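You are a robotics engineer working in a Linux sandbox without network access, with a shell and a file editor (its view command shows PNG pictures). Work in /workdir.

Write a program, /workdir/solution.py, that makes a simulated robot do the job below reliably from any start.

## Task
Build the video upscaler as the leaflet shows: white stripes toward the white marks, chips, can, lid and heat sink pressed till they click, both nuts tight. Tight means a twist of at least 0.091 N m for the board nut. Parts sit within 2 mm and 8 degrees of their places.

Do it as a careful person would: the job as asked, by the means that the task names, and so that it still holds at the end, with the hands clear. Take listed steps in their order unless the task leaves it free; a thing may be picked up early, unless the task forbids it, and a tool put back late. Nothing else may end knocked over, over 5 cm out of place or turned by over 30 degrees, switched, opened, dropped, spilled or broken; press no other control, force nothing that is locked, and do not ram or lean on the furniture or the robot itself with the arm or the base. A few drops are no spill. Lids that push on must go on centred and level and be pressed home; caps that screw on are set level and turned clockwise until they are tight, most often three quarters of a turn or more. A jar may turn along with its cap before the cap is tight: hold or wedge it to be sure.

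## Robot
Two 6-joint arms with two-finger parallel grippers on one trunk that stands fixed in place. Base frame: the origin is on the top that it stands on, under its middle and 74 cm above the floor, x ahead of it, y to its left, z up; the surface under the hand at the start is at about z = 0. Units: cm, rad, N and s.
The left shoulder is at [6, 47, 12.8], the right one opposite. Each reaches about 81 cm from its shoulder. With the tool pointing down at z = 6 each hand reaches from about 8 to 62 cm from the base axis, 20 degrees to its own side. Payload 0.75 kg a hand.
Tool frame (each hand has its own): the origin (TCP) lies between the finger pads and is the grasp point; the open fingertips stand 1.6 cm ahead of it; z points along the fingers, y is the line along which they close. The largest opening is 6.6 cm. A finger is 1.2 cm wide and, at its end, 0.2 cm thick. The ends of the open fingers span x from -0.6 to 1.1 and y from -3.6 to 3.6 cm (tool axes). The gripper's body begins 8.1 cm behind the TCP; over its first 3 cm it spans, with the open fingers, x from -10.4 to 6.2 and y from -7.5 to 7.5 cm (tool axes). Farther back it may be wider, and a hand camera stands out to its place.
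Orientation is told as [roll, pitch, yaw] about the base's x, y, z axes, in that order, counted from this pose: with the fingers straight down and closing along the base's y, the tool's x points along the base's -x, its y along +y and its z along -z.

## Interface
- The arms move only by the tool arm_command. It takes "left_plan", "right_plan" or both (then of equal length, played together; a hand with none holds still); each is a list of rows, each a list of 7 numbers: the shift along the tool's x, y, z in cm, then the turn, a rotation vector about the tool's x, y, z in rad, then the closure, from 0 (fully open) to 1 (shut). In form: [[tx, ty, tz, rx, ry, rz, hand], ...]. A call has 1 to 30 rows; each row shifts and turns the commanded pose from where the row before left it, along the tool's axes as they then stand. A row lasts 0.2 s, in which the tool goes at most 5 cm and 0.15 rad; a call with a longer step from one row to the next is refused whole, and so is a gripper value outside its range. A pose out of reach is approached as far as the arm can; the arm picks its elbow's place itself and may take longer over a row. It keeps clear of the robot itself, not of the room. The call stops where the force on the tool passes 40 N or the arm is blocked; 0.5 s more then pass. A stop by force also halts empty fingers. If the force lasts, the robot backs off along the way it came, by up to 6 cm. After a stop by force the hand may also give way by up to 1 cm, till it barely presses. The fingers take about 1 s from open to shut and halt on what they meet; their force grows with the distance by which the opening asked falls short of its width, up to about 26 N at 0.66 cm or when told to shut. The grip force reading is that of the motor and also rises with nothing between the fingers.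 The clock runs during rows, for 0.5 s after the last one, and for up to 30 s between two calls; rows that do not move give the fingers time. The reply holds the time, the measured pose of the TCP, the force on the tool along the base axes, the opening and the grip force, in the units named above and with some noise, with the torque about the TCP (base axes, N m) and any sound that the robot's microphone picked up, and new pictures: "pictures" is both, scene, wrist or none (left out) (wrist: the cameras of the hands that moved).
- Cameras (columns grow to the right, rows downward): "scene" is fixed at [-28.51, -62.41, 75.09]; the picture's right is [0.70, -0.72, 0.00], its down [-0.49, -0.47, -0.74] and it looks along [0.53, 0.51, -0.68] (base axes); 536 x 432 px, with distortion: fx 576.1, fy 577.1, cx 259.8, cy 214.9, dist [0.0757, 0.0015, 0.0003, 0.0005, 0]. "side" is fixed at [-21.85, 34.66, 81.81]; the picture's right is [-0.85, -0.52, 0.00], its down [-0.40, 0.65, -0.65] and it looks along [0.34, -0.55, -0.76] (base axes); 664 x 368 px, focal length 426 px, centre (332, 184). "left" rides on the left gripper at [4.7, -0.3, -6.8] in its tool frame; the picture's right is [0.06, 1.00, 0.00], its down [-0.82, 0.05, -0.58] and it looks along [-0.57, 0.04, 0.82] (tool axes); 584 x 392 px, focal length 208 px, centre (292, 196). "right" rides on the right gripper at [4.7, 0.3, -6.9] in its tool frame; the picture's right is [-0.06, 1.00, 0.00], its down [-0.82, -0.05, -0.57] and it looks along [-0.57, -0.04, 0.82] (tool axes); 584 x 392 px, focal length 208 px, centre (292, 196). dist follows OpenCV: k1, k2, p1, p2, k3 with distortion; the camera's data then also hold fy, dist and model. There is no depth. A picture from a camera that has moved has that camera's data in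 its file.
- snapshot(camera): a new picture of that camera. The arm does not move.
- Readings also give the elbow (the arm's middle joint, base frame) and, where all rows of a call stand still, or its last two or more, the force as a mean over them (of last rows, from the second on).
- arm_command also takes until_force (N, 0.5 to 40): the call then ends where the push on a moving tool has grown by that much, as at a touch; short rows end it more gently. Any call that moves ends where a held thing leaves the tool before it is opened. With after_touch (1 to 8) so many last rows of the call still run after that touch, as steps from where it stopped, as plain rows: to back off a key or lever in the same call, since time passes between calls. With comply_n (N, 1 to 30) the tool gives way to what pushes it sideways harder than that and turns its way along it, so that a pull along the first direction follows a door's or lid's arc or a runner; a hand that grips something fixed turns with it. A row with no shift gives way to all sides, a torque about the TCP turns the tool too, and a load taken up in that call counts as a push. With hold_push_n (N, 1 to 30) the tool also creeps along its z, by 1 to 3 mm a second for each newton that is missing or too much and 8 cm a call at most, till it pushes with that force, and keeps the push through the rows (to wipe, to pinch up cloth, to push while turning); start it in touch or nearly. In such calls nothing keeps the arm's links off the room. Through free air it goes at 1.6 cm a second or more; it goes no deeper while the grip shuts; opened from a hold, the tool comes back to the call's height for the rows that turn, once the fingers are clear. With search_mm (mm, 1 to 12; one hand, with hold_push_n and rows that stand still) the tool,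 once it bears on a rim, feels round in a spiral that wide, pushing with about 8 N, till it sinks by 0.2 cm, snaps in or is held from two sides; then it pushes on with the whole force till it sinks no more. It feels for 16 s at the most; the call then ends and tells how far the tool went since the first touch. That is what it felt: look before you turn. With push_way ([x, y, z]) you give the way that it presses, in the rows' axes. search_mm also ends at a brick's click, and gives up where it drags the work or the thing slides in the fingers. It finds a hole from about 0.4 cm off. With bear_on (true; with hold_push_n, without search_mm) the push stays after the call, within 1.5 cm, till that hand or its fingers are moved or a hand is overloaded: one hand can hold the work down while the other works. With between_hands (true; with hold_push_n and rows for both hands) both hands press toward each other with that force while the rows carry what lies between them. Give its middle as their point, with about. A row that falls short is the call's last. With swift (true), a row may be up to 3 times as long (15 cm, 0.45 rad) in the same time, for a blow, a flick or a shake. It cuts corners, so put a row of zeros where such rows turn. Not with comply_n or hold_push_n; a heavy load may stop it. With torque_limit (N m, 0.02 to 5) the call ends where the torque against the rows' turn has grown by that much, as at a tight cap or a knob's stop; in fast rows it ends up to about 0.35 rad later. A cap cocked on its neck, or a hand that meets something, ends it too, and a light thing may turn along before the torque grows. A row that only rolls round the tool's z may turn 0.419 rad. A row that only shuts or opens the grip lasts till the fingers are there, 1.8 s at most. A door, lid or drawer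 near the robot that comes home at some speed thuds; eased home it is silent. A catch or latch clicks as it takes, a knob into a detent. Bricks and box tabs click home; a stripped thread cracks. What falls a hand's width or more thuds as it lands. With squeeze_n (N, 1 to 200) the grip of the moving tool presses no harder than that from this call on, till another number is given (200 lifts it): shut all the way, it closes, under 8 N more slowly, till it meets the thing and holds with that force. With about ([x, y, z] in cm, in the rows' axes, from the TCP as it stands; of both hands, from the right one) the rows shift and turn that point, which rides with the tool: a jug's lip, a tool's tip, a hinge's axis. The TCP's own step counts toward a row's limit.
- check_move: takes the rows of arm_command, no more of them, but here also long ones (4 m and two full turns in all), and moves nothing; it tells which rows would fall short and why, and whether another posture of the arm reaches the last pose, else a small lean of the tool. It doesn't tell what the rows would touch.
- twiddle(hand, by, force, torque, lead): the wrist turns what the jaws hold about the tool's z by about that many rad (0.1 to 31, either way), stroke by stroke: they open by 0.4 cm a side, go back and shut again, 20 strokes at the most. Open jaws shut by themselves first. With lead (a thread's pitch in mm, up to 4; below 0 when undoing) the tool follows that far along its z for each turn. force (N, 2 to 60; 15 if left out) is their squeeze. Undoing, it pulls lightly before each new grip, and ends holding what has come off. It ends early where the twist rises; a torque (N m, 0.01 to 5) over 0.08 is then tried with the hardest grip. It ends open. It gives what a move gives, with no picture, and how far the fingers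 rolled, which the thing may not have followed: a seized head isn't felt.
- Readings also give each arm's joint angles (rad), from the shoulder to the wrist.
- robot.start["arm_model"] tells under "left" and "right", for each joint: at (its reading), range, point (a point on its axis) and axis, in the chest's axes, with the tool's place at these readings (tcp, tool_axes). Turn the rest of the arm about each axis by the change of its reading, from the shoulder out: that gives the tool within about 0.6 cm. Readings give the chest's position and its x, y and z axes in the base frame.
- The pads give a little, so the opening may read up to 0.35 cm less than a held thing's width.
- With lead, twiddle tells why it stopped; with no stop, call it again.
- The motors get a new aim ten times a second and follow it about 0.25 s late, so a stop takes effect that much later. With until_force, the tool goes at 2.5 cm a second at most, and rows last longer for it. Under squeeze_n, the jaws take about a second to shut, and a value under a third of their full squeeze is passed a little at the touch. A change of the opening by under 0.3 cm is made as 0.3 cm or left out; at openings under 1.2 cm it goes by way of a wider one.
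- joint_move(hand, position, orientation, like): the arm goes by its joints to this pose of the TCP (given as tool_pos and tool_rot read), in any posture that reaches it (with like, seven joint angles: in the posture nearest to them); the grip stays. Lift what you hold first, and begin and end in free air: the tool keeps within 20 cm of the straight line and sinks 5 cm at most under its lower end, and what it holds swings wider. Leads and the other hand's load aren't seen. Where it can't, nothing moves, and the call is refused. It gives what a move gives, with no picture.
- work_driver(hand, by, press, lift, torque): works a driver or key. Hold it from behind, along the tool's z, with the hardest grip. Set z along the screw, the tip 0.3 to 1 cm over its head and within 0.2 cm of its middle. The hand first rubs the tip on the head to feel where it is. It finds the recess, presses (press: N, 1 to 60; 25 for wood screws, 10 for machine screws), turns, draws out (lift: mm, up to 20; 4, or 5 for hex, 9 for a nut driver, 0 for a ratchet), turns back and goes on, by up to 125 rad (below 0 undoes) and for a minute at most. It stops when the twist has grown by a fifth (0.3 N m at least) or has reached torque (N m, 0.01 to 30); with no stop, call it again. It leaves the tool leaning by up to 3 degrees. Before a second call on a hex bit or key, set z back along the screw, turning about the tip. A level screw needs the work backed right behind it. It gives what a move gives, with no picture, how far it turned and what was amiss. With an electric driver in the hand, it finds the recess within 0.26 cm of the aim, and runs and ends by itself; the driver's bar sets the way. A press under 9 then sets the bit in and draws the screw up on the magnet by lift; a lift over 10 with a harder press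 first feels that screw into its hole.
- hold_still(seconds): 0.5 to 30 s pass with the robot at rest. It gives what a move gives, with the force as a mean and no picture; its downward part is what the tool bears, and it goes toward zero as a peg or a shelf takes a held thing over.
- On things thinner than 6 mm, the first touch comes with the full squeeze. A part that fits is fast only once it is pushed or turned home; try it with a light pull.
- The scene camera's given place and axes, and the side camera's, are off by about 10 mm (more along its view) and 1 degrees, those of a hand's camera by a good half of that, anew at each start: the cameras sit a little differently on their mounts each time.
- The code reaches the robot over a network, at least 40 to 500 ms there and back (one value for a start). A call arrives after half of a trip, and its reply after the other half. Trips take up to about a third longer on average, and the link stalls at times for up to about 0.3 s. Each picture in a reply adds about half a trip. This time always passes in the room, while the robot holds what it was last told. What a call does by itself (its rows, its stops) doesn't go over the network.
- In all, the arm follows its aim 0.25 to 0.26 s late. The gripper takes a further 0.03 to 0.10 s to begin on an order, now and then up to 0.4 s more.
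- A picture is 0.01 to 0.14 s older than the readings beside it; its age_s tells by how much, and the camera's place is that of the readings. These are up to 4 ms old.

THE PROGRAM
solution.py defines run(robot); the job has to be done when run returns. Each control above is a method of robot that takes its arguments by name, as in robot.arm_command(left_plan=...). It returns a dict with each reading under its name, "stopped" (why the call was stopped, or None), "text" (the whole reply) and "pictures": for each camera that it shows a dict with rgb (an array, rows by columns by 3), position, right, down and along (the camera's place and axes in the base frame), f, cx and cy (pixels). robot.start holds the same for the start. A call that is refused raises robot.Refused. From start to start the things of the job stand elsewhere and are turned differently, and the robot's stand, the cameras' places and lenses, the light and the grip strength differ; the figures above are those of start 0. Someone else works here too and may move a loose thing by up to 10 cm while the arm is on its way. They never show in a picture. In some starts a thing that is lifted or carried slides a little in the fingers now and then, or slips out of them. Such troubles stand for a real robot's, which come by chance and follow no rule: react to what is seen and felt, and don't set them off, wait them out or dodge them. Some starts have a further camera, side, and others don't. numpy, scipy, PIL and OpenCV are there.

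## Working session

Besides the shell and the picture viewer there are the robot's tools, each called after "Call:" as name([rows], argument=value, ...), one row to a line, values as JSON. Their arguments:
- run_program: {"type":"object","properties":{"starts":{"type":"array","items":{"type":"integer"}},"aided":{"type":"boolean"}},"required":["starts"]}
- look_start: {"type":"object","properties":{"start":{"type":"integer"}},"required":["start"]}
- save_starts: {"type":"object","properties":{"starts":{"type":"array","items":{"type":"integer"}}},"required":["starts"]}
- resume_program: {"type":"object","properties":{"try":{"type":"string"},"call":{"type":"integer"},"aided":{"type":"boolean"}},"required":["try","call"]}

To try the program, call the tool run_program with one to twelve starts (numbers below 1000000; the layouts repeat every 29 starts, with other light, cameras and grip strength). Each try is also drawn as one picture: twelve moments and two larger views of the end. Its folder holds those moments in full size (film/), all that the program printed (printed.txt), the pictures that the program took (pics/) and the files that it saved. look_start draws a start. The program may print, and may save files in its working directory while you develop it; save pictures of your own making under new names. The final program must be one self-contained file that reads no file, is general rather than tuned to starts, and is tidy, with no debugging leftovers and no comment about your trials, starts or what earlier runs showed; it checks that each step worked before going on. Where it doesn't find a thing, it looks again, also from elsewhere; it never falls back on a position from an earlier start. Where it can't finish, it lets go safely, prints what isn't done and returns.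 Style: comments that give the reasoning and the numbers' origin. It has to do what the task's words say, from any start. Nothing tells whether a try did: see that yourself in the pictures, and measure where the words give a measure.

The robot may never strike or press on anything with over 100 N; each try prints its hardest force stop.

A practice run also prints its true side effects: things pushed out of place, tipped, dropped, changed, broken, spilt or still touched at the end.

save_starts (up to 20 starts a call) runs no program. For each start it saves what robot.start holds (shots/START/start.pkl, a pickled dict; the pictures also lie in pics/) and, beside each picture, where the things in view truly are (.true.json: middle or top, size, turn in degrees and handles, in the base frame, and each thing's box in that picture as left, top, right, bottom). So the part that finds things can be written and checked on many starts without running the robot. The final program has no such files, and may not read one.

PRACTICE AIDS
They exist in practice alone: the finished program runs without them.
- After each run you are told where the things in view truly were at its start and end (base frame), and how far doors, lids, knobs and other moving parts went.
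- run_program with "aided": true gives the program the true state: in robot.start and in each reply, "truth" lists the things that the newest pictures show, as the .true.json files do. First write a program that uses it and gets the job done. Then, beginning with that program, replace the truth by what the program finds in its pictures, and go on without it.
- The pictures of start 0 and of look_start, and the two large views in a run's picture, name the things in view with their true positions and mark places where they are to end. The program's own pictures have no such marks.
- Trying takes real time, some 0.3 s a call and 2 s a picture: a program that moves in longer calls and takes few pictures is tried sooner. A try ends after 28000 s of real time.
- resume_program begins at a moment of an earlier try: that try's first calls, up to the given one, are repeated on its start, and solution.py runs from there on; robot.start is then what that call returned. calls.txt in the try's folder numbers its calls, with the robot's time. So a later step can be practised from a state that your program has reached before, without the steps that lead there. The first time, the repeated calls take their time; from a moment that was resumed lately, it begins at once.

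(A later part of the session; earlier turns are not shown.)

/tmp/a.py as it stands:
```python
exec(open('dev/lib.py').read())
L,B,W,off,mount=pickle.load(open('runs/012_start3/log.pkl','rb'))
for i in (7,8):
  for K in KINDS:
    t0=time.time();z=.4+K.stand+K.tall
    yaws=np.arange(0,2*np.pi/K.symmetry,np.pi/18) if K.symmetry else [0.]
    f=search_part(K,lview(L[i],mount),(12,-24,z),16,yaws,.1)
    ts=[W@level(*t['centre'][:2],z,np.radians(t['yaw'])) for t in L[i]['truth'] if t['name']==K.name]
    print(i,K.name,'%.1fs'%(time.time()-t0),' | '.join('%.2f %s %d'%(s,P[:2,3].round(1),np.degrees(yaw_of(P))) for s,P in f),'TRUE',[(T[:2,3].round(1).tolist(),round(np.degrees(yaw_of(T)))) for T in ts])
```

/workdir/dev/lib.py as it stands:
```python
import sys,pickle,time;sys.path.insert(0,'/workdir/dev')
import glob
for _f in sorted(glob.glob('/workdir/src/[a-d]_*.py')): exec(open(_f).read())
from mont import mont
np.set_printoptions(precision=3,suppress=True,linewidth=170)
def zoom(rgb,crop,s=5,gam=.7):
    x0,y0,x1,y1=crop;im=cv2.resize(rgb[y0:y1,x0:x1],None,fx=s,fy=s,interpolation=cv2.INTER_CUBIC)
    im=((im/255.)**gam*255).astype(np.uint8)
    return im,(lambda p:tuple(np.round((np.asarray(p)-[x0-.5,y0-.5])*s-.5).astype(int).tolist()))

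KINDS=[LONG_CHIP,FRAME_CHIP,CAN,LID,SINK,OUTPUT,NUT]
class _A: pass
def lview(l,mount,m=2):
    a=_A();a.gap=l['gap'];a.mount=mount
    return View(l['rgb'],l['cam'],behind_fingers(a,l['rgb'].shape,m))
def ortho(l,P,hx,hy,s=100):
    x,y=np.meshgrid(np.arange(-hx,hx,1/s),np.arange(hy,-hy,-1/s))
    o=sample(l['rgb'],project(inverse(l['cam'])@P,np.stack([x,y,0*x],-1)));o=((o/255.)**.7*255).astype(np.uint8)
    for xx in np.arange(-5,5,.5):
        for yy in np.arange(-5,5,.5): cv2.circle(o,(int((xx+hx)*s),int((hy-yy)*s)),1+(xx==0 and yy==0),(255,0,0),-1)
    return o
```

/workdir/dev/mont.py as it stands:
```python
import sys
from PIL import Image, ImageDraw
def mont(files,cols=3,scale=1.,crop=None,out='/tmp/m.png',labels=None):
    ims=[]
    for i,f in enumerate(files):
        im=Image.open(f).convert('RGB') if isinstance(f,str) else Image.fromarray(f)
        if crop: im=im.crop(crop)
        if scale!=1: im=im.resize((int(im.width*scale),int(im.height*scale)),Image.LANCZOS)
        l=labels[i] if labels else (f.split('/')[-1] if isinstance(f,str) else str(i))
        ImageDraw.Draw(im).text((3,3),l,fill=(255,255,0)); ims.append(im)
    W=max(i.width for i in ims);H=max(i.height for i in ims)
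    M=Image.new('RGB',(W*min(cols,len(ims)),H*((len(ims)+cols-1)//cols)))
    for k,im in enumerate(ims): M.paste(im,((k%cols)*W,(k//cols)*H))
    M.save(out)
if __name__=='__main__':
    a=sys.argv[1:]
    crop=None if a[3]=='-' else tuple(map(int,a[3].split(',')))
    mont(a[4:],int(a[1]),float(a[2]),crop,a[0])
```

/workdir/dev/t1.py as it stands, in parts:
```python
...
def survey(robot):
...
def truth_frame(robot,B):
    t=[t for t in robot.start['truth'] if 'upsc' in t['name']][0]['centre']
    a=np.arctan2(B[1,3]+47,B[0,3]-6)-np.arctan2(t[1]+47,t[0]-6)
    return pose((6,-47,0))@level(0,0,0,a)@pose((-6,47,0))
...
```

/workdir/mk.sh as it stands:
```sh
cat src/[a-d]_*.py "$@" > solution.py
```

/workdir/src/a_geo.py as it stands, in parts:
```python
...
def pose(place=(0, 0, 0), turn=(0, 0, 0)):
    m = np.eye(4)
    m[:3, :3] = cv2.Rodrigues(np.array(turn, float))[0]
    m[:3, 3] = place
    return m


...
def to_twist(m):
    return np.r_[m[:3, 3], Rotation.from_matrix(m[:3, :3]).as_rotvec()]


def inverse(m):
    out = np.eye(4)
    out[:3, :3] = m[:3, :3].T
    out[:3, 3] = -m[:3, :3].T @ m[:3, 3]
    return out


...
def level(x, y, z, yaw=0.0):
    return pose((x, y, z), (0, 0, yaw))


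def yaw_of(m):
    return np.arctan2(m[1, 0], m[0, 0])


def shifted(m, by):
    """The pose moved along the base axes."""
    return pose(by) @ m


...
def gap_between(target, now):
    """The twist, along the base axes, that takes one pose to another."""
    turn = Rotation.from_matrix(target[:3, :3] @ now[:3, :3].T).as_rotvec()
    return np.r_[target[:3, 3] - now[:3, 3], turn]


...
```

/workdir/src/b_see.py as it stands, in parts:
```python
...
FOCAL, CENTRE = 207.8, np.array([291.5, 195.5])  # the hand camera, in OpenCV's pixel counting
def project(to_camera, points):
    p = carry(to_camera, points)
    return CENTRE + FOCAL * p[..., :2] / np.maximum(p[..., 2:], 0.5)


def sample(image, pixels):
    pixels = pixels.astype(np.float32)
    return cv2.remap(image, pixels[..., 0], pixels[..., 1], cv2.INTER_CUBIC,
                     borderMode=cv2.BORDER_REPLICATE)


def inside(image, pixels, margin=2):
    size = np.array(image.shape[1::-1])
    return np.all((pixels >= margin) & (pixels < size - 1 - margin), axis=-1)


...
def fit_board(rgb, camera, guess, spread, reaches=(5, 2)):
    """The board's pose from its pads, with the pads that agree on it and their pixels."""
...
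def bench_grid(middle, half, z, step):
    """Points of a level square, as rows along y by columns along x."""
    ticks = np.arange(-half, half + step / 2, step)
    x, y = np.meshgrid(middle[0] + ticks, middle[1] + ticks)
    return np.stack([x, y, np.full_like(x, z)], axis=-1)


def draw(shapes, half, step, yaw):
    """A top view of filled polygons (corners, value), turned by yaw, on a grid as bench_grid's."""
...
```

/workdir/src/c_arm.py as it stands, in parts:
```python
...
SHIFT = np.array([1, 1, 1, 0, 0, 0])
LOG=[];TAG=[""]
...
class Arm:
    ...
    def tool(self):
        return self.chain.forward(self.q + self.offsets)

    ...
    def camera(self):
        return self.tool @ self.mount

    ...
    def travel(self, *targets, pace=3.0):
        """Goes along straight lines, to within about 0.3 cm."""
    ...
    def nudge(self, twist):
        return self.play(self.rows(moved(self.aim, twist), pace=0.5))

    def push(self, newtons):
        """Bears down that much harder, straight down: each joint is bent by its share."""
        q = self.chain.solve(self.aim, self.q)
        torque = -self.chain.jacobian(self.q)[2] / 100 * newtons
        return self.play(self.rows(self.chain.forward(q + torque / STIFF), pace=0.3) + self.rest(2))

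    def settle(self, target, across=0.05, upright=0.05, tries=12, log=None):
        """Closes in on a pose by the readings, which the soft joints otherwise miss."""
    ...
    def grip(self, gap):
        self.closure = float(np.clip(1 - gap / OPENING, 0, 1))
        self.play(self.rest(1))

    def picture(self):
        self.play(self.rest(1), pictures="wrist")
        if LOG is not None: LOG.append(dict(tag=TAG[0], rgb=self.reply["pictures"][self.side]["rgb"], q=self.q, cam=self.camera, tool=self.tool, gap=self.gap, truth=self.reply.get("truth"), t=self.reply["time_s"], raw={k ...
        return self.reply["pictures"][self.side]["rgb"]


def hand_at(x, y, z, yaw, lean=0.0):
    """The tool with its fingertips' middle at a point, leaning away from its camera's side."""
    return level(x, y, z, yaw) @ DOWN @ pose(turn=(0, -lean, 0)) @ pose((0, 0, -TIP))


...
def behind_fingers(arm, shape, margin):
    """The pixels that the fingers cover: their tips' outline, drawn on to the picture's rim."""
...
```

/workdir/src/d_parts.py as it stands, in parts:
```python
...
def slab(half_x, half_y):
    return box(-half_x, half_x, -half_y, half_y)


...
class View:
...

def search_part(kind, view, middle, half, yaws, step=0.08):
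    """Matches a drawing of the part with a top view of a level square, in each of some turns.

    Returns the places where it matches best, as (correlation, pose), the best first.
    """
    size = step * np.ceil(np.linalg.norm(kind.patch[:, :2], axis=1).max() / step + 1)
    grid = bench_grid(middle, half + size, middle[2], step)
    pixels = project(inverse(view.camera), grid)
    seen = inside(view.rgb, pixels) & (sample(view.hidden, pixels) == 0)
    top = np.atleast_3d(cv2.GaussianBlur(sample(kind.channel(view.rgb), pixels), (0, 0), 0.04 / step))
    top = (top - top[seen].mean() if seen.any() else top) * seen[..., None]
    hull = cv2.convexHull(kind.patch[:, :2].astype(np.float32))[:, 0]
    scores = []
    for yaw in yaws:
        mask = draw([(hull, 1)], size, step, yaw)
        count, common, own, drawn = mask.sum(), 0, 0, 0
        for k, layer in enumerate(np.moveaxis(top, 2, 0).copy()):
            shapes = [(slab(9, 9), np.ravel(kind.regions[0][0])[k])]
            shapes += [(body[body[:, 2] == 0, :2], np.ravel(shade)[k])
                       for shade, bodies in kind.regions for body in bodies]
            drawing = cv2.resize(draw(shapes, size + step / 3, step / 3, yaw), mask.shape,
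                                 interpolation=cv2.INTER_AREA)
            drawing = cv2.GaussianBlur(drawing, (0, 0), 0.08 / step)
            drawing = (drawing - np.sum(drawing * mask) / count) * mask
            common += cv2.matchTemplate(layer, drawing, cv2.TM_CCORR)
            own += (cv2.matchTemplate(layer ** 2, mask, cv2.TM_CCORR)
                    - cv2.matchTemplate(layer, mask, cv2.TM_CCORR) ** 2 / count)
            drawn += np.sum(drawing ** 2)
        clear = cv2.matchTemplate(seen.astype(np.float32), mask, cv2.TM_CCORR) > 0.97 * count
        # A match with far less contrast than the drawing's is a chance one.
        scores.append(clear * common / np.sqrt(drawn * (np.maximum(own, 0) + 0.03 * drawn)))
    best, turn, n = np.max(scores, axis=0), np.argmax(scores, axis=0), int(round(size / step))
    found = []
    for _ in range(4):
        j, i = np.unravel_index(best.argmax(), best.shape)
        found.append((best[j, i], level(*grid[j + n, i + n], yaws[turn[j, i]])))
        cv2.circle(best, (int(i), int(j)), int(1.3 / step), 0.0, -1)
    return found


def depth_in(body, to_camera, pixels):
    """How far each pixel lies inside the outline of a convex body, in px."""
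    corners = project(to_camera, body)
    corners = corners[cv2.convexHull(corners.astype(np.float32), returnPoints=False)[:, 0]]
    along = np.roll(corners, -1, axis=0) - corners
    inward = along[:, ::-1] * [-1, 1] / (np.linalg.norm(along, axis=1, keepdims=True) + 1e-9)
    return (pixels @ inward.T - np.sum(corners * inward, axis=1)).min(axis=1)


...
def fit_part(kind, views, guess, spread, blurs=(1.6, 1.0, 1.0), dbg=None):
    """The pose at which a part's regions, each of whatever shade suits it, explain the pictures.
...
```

```bash
cd /workdir && python - <<'E'
s=open('src/d_parts.py').read()
a=s.index('def search_part');b=s.index('def depth_in')
new='''def search_part(kind, view, middle, half, yaws, step=0.08):
    """Matches a drawing of the part with a top view of a level square, in each of some turns.

    Logarithms of the shades are compared, less a plane for the light; a likeness of 1 means the
    same pattern at the same contrast. Returns the best places as (likeness, pose), in order.
    """
    n = int(np.linalg.norm(kind.patch[:, :2], axis=1).max() / step) + 2
    grid = bench_grid(middle, half + n * step, middle[2], step)
    pixels = project(inverse(view.camera), grid)
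    unseen = ~inside(view.rgb, pixels) | (sample(view.hidden, pixels) > 0)
    top = cv2.GaussianBlur(sample(kind.channel(view.rgb), pixels), (0, 0), 0.04 / step)
    top = np.log(np.atleast_3d(np.maximum(top, 0) + 20) / 100)
    hull = cv2.convexHull(kind.patch[:, :2].astype(np.float32))[:, 0]
    shapes = [(slab(9, 9), kind.regions[0][0])]
    shapes += [(body[body[:, 2] == 0, :2], shade) for shade, bodies in kind.regions for body in bodies]

    def match(image, pattern):
        return cv2.matchTemplate(image.astype(np.float32), pattern.astype(np.float32), cv2.TM_CCORR)

    scores = []
    for yaw in yaws:
        mask = np.dstack([draw([(hull, 1)], n * step, step, yaw)] * top.shape[2])
        drawing = np.dstack([draw([(corners, np.ravel(shade)[k]) for corners, shade in shapes],
                                  (n + 1 / 3) * step, step / 3, yaw) for k in range(top.shape[2])])
        drawing = cv2.GaussianBlur(drawing, (0, 0), 3 * 0.08 / step)[1::3, 1::3]
        drawing = np.log(np.atleast_3d(drawing) + 20) * mask
        y, x, _ = np.indices(mask.shape)
        light = np.linalg.qr(np.c_[mask.ravel(), (mask * x).ravel(), (mask * y).ravel()])[0]
        drawing -= (light @ (light.T @ drawing.ravel())).reshape(mask.shape)
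        own = match(top ** 2, mask) - sum(match(top, k.reshape(mask.shape)) ** 2 for k in light.T)
        clear = match(unseen, mask[..., 0]) < 0.03 * mask[..., 0].sum()
        scores.append(clear * 2 * match(top, drawing) / (np.maximum(own, 0) + np.sum(drawing ** 2)))
    best, turn = np.max(scores, axis=0), np.argmax(scores, axis=0)
    found = []
    for _ in range(4):
        j, i = np.unravel_index(best.argmax(), best.shape)
        found.append((best[j, i], level(*grid[j + n, i + n], yaws[turn[j, i]])))
        cv2.circle(best, (int(i), int(j)), int(1.3 / step), 0.0, -1)
    return found


'''
open('src/d_parts.py','w').write(s[:a]+new+s[b:])
E
python /tmp/a.py
cat > /tmp/b.py <<'E'
exec(open('dev/lib.py').read())
L,B,W,off,mount=pickle.load(open('runs/012_start3/log.pkl','rb'))
ims=[]
for k,K in enumerate(KINDS):
    z=.4+K.stand+K.tall;vs=[]
    for j in range(4):
        l=L[9+7*k+j];v=lview(l,mount);c=(l['tool']@pose((.3,0,0)))[:3,3]
        yaws=yaw_of(l['tool'])+np.arange(-.3,.31,.05)
        s,P=search_part(K,v,(c[0],c[1],z),1.5,yaws,.05)[0];dbg=[]
        P2,q=fit_part(K,[v],P,[.3,.3,0,0,0,.1],dbg=dbg)
        if j==0:P0=P2
        vs.append(v);P3,q3=fit_part(K,vs[-2:],P2,[.3,.3,.5,0,0,.1])
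        print(K.name,j,'%.2f %.2f'%(s,q),to_twist(inverse(P)@P2)[[0,1,5]],to_twist(inverse(P0)@P2)[[0,1,5]],'dz %.2f'%(P3[2,3]-z),dbg[3][:len(K.regions)].T.round()[0] if dbg else '',to_twist(hand_at(0,0,0,np.pi)@inverse(l['tool'])@P2)[[0,1,5]] if j==3 else '')
        if j in(0,3): ims.append(ortho(l,P2,2.7,2.1,55))
mont(ims,5,1,out='/tmp/m.png')
E
python /tmp/b.py
```

```text
7 long scaler chip 0.4s 0.67 [ 24.2 -33.8] 90 | 0.66 [ 15.4 -30.5] 180 | 0.65 [ 22.8 -35.2] 180 | 0.62 [  9.3 -30.6] 10 TRUE [([21.4, -20.1], -89)]
7 frame store chip 0.3s 0.92 [ 16.5 -19.3] -90 | 0.91 [ 12.  -19.4] -90 | 0.83 [ 14.1 -24.5] -90 | 0.70 [ 24.2 -34.8] 90 TRUE [([16.8, -19.2], -89), ([12.2, -19.4], -89)]
7 clock can 0.2s 0.93 [  7.6 -19.2] -90 | 0.75 [  4.1 -14.4] 130 | 0.73 [ 25.5 -22.4] 10 | 0.73 [  7.6 -26.4] 90 TRUE [([7.8, -19.2], -89)]
7 shield lid 0.2s 0.66 [  8.5 -25.2] 90 | 0.34 [  9.7 -26.2] 90 | 0.31 [  9.7 -24.2] 90 | 0.30 [  8.  -26.8] 10 TRUE [([8.7, -25.2], -89)]
7 heat sink 0.2s 0.95 [ 14.  -25.1] 90 | 0.84 [ 16.3 -20.3] 90 | 0.77 [ 12.  -20.3] 90 | 0.68 [ 23.1 -35.1] 0 TRUE [([14.3, -25.0], -89)]
7 output board 3.7s 0.96 [ 12.4 -31.6] -90 | 0.43 [ 13.7 -33. ] 0 | 0.40 [ 11. -33.] 180 | 0.35 [ 22.6 -32.2] -90 TRUE [([12.7, -31.5], -89)]
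7 board nut 0.1s 0.88 [ 21.6 -32.3] 0 | 0.88 [ 21.5 -27.1] 0 | 0.50 [ 14.1 -24.1] 0 | 0.46 [ 16.5 -20.5] 0 TRUE [([21.8, -27.1], -89), ([21.9, -32.3], -89)]
8 long scaler chip 0.3s 0.66 [ 12.4 -30.1] 0 | 0.62 [ 14.1 -24.3] 90 | 0.60 [ 12.  -20.3] -90 | 0.60 [ 16.6 -18.9] 90 TRUE [([21.4, -20.1], -89)]
8 frame store chip 0.3s 0.93 [ 16.6 -19.3] -90 | 0.91 [ 12.  -19.3] -90 | 0.86 [ 14.2 -25.4] 90 | 0.65 [ 11.4 -30.1] 0 TRUE [([16.8, -19.2], -89), ([12.2, -19.4], -89)]
8 clock can 0.2s 0.89 [  7.6 -19.2] -90 | 0.79 [ 11.1 -30. ] 10 | 0.78 [23.1 -9. ] -110 | 0.76 [  5.6 -15.5] -80 TRUE [([7.8, -19.2], -89)]
8 shield lid 0.2s 0.74 [  8.5 -25.2] 90 | 0.26 [  8.4 -23.8] 0 | 0.25 [22.2 -8. ] 0 | 0.23 [ 20.6 -32.7] 160 TRUE [([8.7, -25.2], -89)]
8 heat sink 0.1s 0.96 [ 14.1 -25.1] 90 | 0.84 [ 16.3 -19.8] 90 | 0.78 [ 12.  -19.9] 90 | 0.69 [ 11.6 -29.9] 0 TRUE [([14.3, -25.0], -89)]
8 output board 3.5s 0.92 [ 12.4 -31.6] -90 | 0.38 [ 22.4 -31.1] -59 | 0.36 [ 22.5 -32.7] -120 | 0.36 [ 20.6 -33.1] 160 TRUE [([12.7, -31.5], -89)]
8 board nut 0.1s 0.86 [ 21.5 -27.1] 0 | 0.82 [ 21.6 -32.3] 0 | 0.52 [ 20.9 -31.2] 0 | 0.48 [ 14.1 -25.8] 0 TRUE [([21.8, -27.1], -89), ([21.9, -32.3], -89)]
long scaler chip 0 0.89 0.87 [ 0.003 -0.012 -0.012] [0. 0. 0.] dz 0.11 [-29. -58.  59. 205. 134.] 
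long scaler chip 1 0.89 0.87 [-0.036 -0.001 -0.014] [ 0.015  0.01  -0.001] dz 0.08 [-23. -68.  57. 216. 139.] 
long scaler chip 2 0.89 0.87 [-0.036 -0.009 -0.014] [-0.009  0.012 -0.002] dz 0.10 [-32. -51.  50. 202. 125.] 
long scaler chip 3 -0.00 0.69 [ 0.003 -0.02   0.197] [ 1.74  -1.36  -0.096] dz 0.40 [  19.   -7.    6. -338.  172.] [ 1.748 -1.55  -0.103]
frame store chip 0 0.92 0.93 [ 0.007 -0.018  0.022] [0. 0. 0.] dz 0.20 [-25. -67.  60. 217. 141.] 
frame store chip 1 0.92 0.92 [-0.021 -0.006 -0.014] [ 0.018 -0.016  0.007] dz 0.03 [-48. -45.  55. 202. 139.] 
frame store chip 2 0.91 0.90 [-0.025 -0.015 -0.018] [ 0.01  -0.006 -0.003] dz 0.11 [-42. -45.  47. 190. 127.] 
frame store chip 3 -0.00 0.50 [-0.172  0.075  0.1  ] [ 1.376 -1.114 -0.182] dz 0.72 [ -12.   30.   11. -189.  132.] [ 1.637 -1.392 -0.2  ]
clock can 0 0.84 0.96 [0.018 0.022 0.009] [0. 0. 0.] dz -0.25 [ 75. -37. 103. 106.] 
clock can 1 0.87 0.93 [-0.008 -0.02  -0.002] [-0.031 -0.005  0.004] dz -0.02 [ 68. -42.  88. 109.] 
clock can 2 0.91 0.90 [ 0.024  0.007 -0.017] [-0.005 -0.005 -0.008] dz -0.18 [ 42. -32.  61.  96.] 
clock can 3 0.57 0.67 [-0.062 -0.077 -0.023] [ 1.667  0.075 -0.015] dz 0.26 [ -1.   1.  38. 111.] [ 1.744 -0.162 -0.023]
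shield lid 0 0.85 0.80 [-0.002 -0.014  0.005] [0. 0. 0.] dz -0.06 [-42. 101.] 
shield lid 1 0.89 0.84 [-0.004  0.005 -0.004] [-0.015 -0.021 -0.001] dz -0.02 [-42.  92.] 
shield lid 2 0.88 0.85 [-0.015  0.008 -0.003] [-0.002  0.003 -0.   ] dz -0.05 [-43.  84.] 
shield lid 3 0.79 0.81 [0.02  0.028 0.023] [-0.001  0.222 -0.024] dz -0.04 [-39.  81.] [ 0.118 -0.032 -0.027]
heat sink 0 0.48 0.93 [0.028 0.573 0.004] [0. 0. 0.] dz -0.05 [-44. -66. 145.] 
heat sink 1 0.93 0.96 [-0.05   0.02  -0.008] [0.003 0.089 0.027] dz -0.09 [-84. -38. 147.] 
heat sink 2 0.93 0.95 [ 0.001 -0.001 -0.003] [-0.     0.079  0.03 ] dz -0.01 [-90. -33. 149.] 
heat sink 3 -0.00 0.33 [-0.145 -0.176  0.539] [ 1.527 -1.335  0.27 ] dz 0.58 [ 15.  -2. 140.] [ 1.605 -1.634  0.239]
output board 0 0.98 0.95 [ 0.022 -0.008  0.008] [0. 0. 0.] dz 0.33 [136. 163. 142.  51.] 
output board 1 0.98 0.96 [ 0.034  0.001 -0.013] [-0.008  0.    -0.001] dz 0.25 [140. 172. 130.  49.] 
output board 2 0.98 0.96 [ 0.028 -0.005 -0.013] [-0.01  -0.024 -0.001] dz 0.21 [144. 178. 127.  47.] 
output board 3 0.47 0.96 [0.423 0.213 0.28 ] [ 0.013  0.305 -0.009] dz 0.29 [117. 163. 107.  39.] [ 0.114 -0.027 -0.02 ]
board nut 0 0.88 0.82 [-0.022  0.003  0.   ] [0. 0. 0.] dz -0.66 [ 21. -91. -44. 163.] 
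board nut 1 0.88 0.75 [-0.053 -0.015  0.   ] [ 0.014 -0.001  0.013] dz -0.32 [ 13. -77. -44. 159.] 
board nut 2 0.88 0.69 [-0.035 -0.017  0.   ] [ 0.013 -0.002 -0.231] dz -0.16 [ 22. -65. -43. 128.] 
board nut 3 0.12 0.38 [-0.102  0.005  0.   ] [1.579 0.081 0.07 ] dz -0.78 [-19.   4.  -7. 166.] [ 1.694 -0.033  0.1  ]
```

View /tmp/m.png

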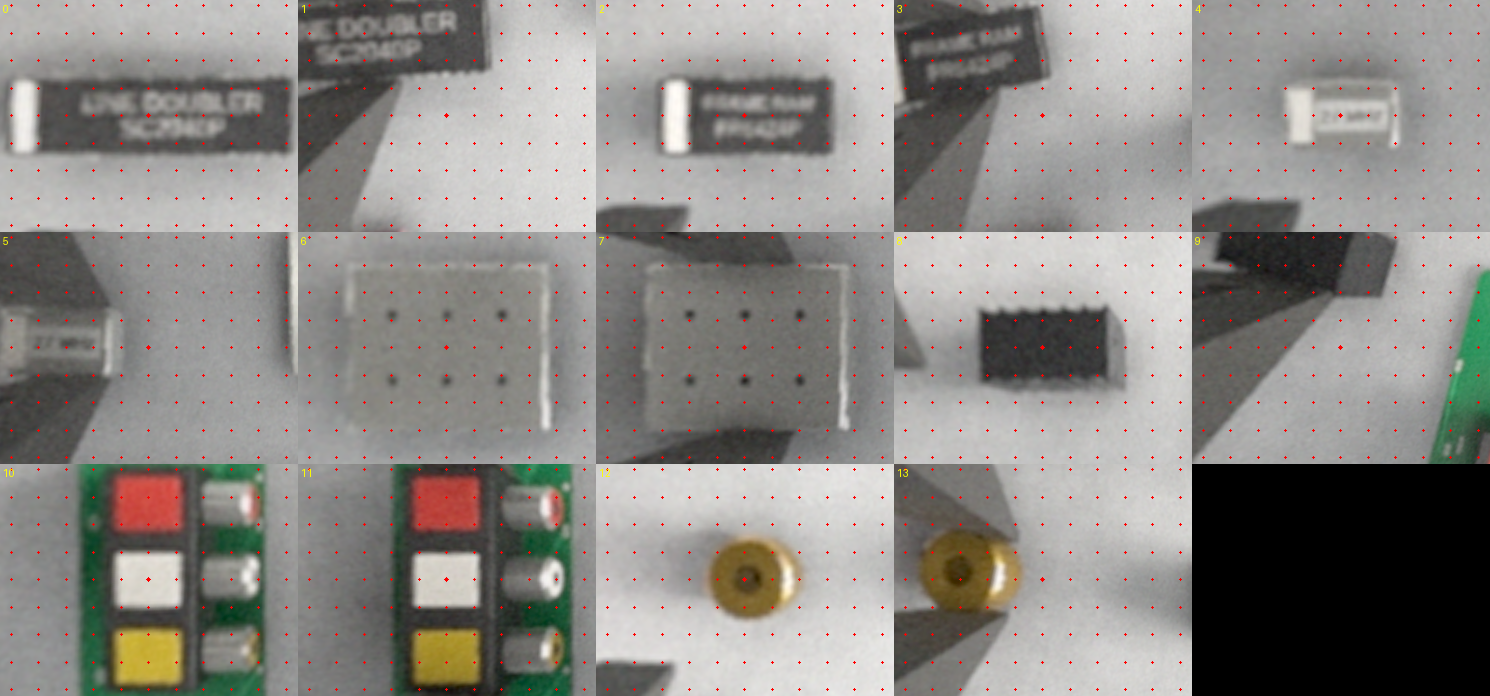

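```bash
cd /workdir && python - <<'E'
s=open('dev/t1.py').read()
s=s[:s.index('SPEC=')]
s+='''
KINDS={k.name:k for k in [LONG_CHIP,FRAME_CHIP,CAN,LID,SINK,OUTPUT,NUT]}
FLAT=[.3,.3,0,0,0,.1]
STEPS=[(LONG_CHIP,(-5,4,.8),0),(FRAME_CHIP,(-6.2,0,.8),0),(FRAME_CHIP,(-6.2,-4,.8),1),(CAN,(-.4,-4.2,.9),0),(LID,(-.2,-.2,.8),0),(SINK,(1.4,4.2,2.3),0),(OUTPUT,(6.8,0,2.3),0),(NUT,(6.8,4.4,2.16),0),(NUT,(6.8,-4.4,2.16),1)]
def look(arm):
    im=arm.picture();return View(im,arm.camera,behind_fingers(arm,im.shape,2))
def tr(arm,name): return [(u['centre'],u['yaw'],u['tilt']) for u in arm.reply['truth'] if u['name']==name]
def cross(views,poses):
    a=[(P[:3,3]-v.camera[:3,3]) for v,P in zip(views,poses)];a=[r[:2]/r[2] for r in a]
    d=a[0]-a[1];dz=d@(poses[1][:2,3]-poses[0][:2,3])/(d@d)
    return shifted(poses[1],np.r_[a[1],1]*dz)
def pick(robot,arm,W,K,k=0,lean=0.,dx=.3):
    TAG[0]=K.name;top=.4+K.stand+K.tall
    t=[t for t in robot.start['truth'] if t['name']==K.name][k]
    P=W@level(*t['centre'][:2],top,np.radians(t['yaw']))
    H=hand_at(dx,0,-K.depth,np.pi,lean)
    G=lambda h:shifted(P@H,(0,0,h))
    arm.closure=1-min(6.6,K.width+1.8)/6.6
    arm.travel(shifted(arm.tool,(0,0,max(0,8-arm.tool[2,3]))),G(6))
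    for rep in range(3):
        vs=[];ps=[]
        for back,h in((4,3.5),(0,2)):
            arm.travel(P@hand_at(.3-back,0,h,np.pi));v=look(arm)
            s,Q=search_part(K,v,P[:3,3],1.5,yaw_of(P)+np.arange(-.2,.21,.05)*(K.symmetry>0),.05)[0]
            if s<.65:
                u=min(tr(arm,K.name) or [(t['centre'],t['yaw'],0)],key=lambda u:np.linalg.norm(np.subtract(u[0],t['centre'])));print('MOVED?',s,t['centre'],u)
                P=W@level(*u[0][:2],top+u[0][2]-t['centre'][2],np.radians(u[1]));break
            P,q=fit_part(K,[v],Q,FLAT);vs.append(v);ps.append(P)
        else: break
    P=cross(vs,ps);z=P[2,3]
    arm.travel(G(1.2),pace=1);lg=[];arm.settle(G(.4),.1,.15,log=lg);arm.settle(G(0.03),.07,.05,log=lg)
    v2=look(arm);P1,q=fit_part(K,[v2],P,FLAT)
    arm.grip(0);v=look(arm);P2,q2=fit_part(K,[v],P1,FLAT)
    held=inverse(arm.tool)@P2
    print(K.name,'dz %.2f n %d'%(z-top,len(lg)),to_twist(inverse(P)@P1)[[0,1,5]],'closing',to_twist(inverse(P1)@P2)[[0,1,5]],'held',to_twist(H@held),round(q2,2),arm.gap)
    p=arm.tool;arm.travel(shifted(p,(0,0,1)),pace=.5)
    arm.travel(shifted(p,(0,0,4.5)))
    return held
def see_board(arm,B,K=None,held=None):
    v=look(arm);B2,ix,px=fit_board(v.rgb,arm.camera,B,[.5,.5,.1,.005,.005,.05])
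    s='  board %d %s'%(len(ix),to_twist(inverse(B)@B2)[[0,1,2,5]])
    if K:
        P3,q3=fit_part(K,[v],arm.tool@held,[.3,.1,0,0,0,.05]);s+=' in hand %s %.2f'%(to_twist(inverse(arm.tool@held)@P3)[[0,1,5]],q3)
    print(s);return B2
def lower(arm,held,S,z0,z1=0,over=.5):
    "S: seat pose; from z0 above, till the aim is `over` beyond where it stalls"
    G=lambda h:shifted(S@inverse(held),(0,0,h))
    arm.travel(G(z0),pace=1);s='';lag=0;f0=None
    for i in range(25):
        e=gap_between(G(z1),arm.tool);d=e*SHIFT*.8;d[2]=-.13;z=arm.tool[2,3]
        if i<2: d[3:]=.8*e[3:]
        arm.nudge(d);e=to_twist(inverse(S)@arm.tool@held)*100
        lag=max(0,lag+.13-(z-arm.tool[2,3]))
        s+=' (%d %d %d|%.0f)'%(*np.round(e[:3]),arm.force[2])
        if lag>over and i>4: break
    print(s,'r',np.round(e[3:]*10))
def press(arm,B,S,K):
    arm.grip(K.width+1.2);arm.travel(shifted(arm.tool,(0,0,2.5)),pace=.5);B=see_board(arm,B);print('  ',tr(arm,K.name));arm.grip(0)
    Pp=lambda h:B@S@hand_at(.3,0,h,np.pi)
    arm.travel(Pp(1.2));arm.settle(Pp(.6),.1,.15);s=''
    for i in range(16):
        arm.push(3);s+=' (%d %d %d|%.0f)'%(*np.round(to_twist(inverse(Pp(0))@arm.tool)[:3]*100),arm.force[2])
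        if arm.force[2]>28: break
    print(s)
    arm.travel(shifted(arm.tool,(0,0,3)),pace=.5);arm.grip(4);B=see_board(arm,B);print('  ',tr(arm,K.name));return B
'''
open('dev/t2.py','w').write(s)
E
cat > dev/e10.py <<'E'
def run(robot):
    arm,left,B,views,ims=survey(robot);W=truth_frame(robot,B)
    try:
      for K,seat,k in STEPS[3:7]:
        held=pick(robot,arm,W,K,k)
        S=lambda dx=0,dy=0:B@level(*seat)@level(dx,dy,0)
        G=lambda h:shifted(S()@inverse(held),(0,0,h))
        up={CAN.name:1.1,LID.name:1.3,SINK.name:2.5,OUTPUT.name:1.4}[K.name]
        arm.travel(G(4.5),G(up+.8));B=see_board(arm,B,K,held)
        for dx,dy in [(0,.25),(0,0)]:
            print('offset',dx,dy);lower(arm,held,S(dx,dy),up);B=see_board(arm,B,K,held);print('  ',tr(arm,K.name))
            if dx or dy: arm.travel(shifted(arm.tool,(0,0,1.8)),pace=.5)
        B=press(arm,B,level(*seat),K)
    finally: pickle.dump((LOG,B,W,arm.offsets,arm.mount),open('log.pkl','wb'))
E
sh mk.sh dev/t2.py dev/e10.py
```

```text
(no output)
```

Call:
run_program(starts=[2], aided=true)

```text
start 2: the program crashed; ended at 34 s after 22 calls; force stops 0; side effects: none; picture: runs/015_start2/film.png
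truly, at the start (base frame, cm): upscaler board middle [18.4, -0.2, 1.7], turned -75.0 degrees; output board middle [10.6, -31.2, 1.1], turned -90.0 degrees; long scaler chip middle [19.6, -20.0, 1.2], turned -90.0 degrees; frame store chip middle [15.0, -19.0, 1.2], turned -90.0 degrees; frame store chip middle [10.4, -19.0, 1.2], turned -90.0 degrees; clock can middle [6.0, -18.8, 1.3], turned -90.0 degrees; shield lid middle [6.8, -24.8, 0.8], turned -90.0 degrees; heat sink middle [12.4, -24.8, 1.5], turned -90.0 degrees; board nut middle [19.8, -27.0, 1.0], turned -90.0 degrees; board nut middle [19.8, -32.2, 1.0], turned -90.0 degrees; chip tray middle [13.0, -25.0, 0.7], turned -90.0 degrees; leaflet middle [39.7, -2.8, 13.3], turned -90.0 degrees
truly, at the end (base frame, cm): upscaler board middle [18.4, -0.2, 1.7], turned -75.0 degrees; output board middle [10.6, -31.2, 1.1], turned -90.0 degrees; long scaler chip middle [19.6, -20.0, 1.2], turned -90.0 degrees; frame store chip middle [15.0, -19.0, 1.2], turned -90.0 degrees; frame store chip middle [10.4, -19.0, 1.2], turned -90.0 degrees; clock can middle [6.0, -18.8, 1.3], turned -90.0 degrees; shield lid middle [6.8, -24.8, 0.8], turned -90.0 degrees; heat sink middle [12.4, -24.8, 1.5], turned -90.0 degrees; board nut middle [19.8, -27.0, 1.0], turned -90.0 degrees; board nut middle [19.8, -32.2, 1.0], turned -90.0 degrees; chip tray middle [13.0, -25.0, 0.7], turned -90.0 degrees; leaflet middle [39.7, -2.8, 13.3], turned -90.0 degrees
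fingers [ 0.009 -0.006  0.078 -0.    -0.    -0.008]
7 0.18 0.647887323943662 [-0.     0.007 -0.009 -0.023 -0.034 -0.013] [-0.127 -0.192  0.695 -0.013 -0.003  0.004] [19.697 -0.361  1.4    0.     0.    -1.316]
MOVED? 0.5269285015273008 [6.0, -18.8, 1.3] ([6.0, -18.8, 1.3], -90.0, 0)
MOVED? 0.5334298498477817 [6.0, -18.8, 1.3] ([6.0, -18.8, 1.3], -90.0, 0)
MOVED? 0.5080905131657572 [6.0, -18.8, 1.3] ([6.0, -18.8, 1.3], -90.0, 0)
Traceback (most recent call last):
  File "solution.py", line 808, in run
    held=pick(robot,arm,W,K,k)
  File "solution.py", line 768, in pick
    P=cross(vs,ps);z=P[2,3]
  File "solution.py", line 748, in cross
    d=a[0]-a[1];dz=d@(poses[1][:2,3]-poses[0][:2,3])/(d@d)
      ~^^^
IndexError: list index out of range
```

```bash
cd /workdir && cat > /tmp/a.py <<'E'
exec(open('dev/lib.py').read())
L,B,W,off,mount=pickle.load(open('runs/015_start2/log.pkl','rb'))
mont([L[i]['rgb'] for i in (0,7)],2,1.3,out='/tmp/m.png')
print(L[7]['tool'][:3,3],W)
v=lview(L[7],mount)
print([(s,P[:2,3]) for s,P in search_part(CAN,v,(6,-19,1.7),4,np.arange(-2,-1,.05),.05)])
E
python /tmp/a.py
```

```text
[  6.894 -15.09    6.713] [[ 1.     0.027  0.     1.254]
 [-0.027  1.     0.     0.143]
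 [ 0.     0.     1.     0.   ]
 [ 0.     0.     0.     1.   ]]
[(np.float64(0.6957980064649638), array([  8.3, -15. ])), (np.float64(0.6775420809909586), array([  5.2, -15. ])), (np.float64(0.6665613477035037), array([  6.55, -15.  ])), (np.float64(0.6100541473504931), array([  8.3 , -17.85]))]
```

View /tmp/m.png

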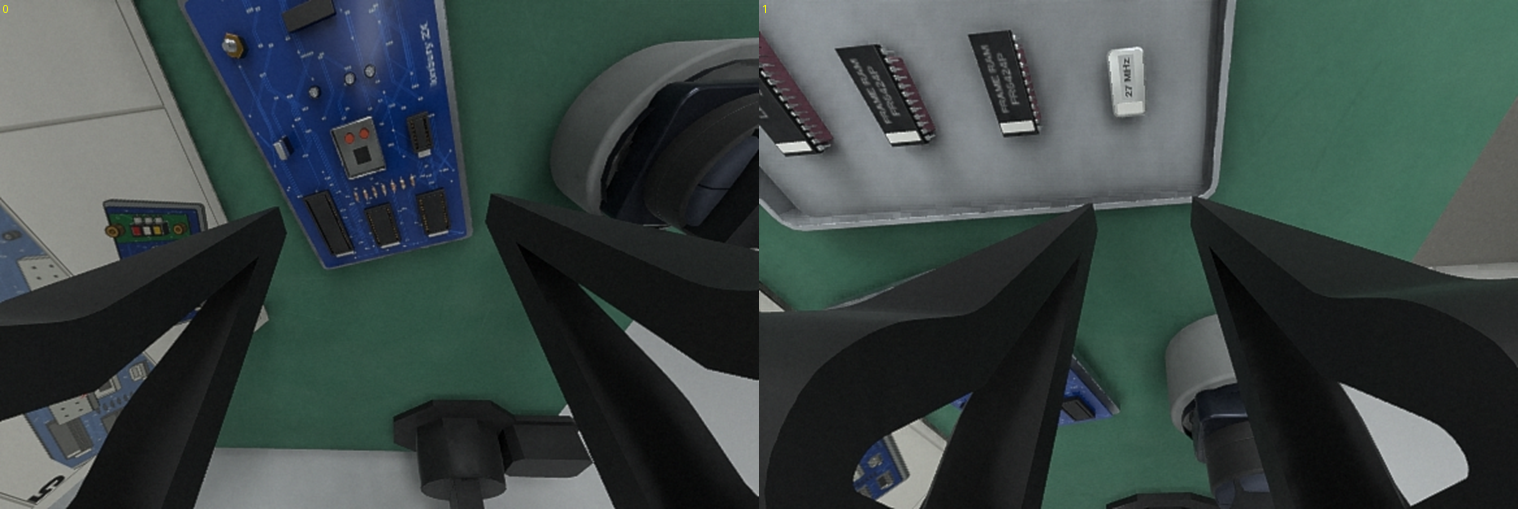

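```bash
cd /workdir && cat > /tmp/a.py <<'E'
exec(open('dev/lib.py').read())
L,B,W,off,mount=pickle.load(open('runs/015_start2/log.pkl','rb'))
ims=[]
for i in (7,8,9):
    v=lview(L[i],mount);ray=v.camera[:3,:3]@np.r_[(np.array([283,62])-CENTRE)/FOCAL,1];p=v.camera[:3,3]+ray*(1.7-v.camera[2,3])/ray[2]
    ims.append(ortho(L[i],level(*p,-1.6),1.6,1.2,150))
L,B,W,off,mount=pickle.load(open('runs/012_start3/log.pkl','rb'))
for j in range(3):
    l=L[9+14+j];v=lview(l,mount);c=(l['tool']@pose((.3,0,0)))[:3,3]
    s,P=search_part(CAN,v,(c[0],c[1],1.7),1.5,yaw_of(l['tool'])+np.arange(-.3,.31,.05),.05)[0];P,q=fit_part(CAN,[v],P,[.3,.3,0,0,0,.1])
    ims.append(ortho(l,P,1.6,1.2,150))
mont(ims,3,1,out='/tmp/m.png')
E
python /tmp/a.py
```

```text
(no output)
```

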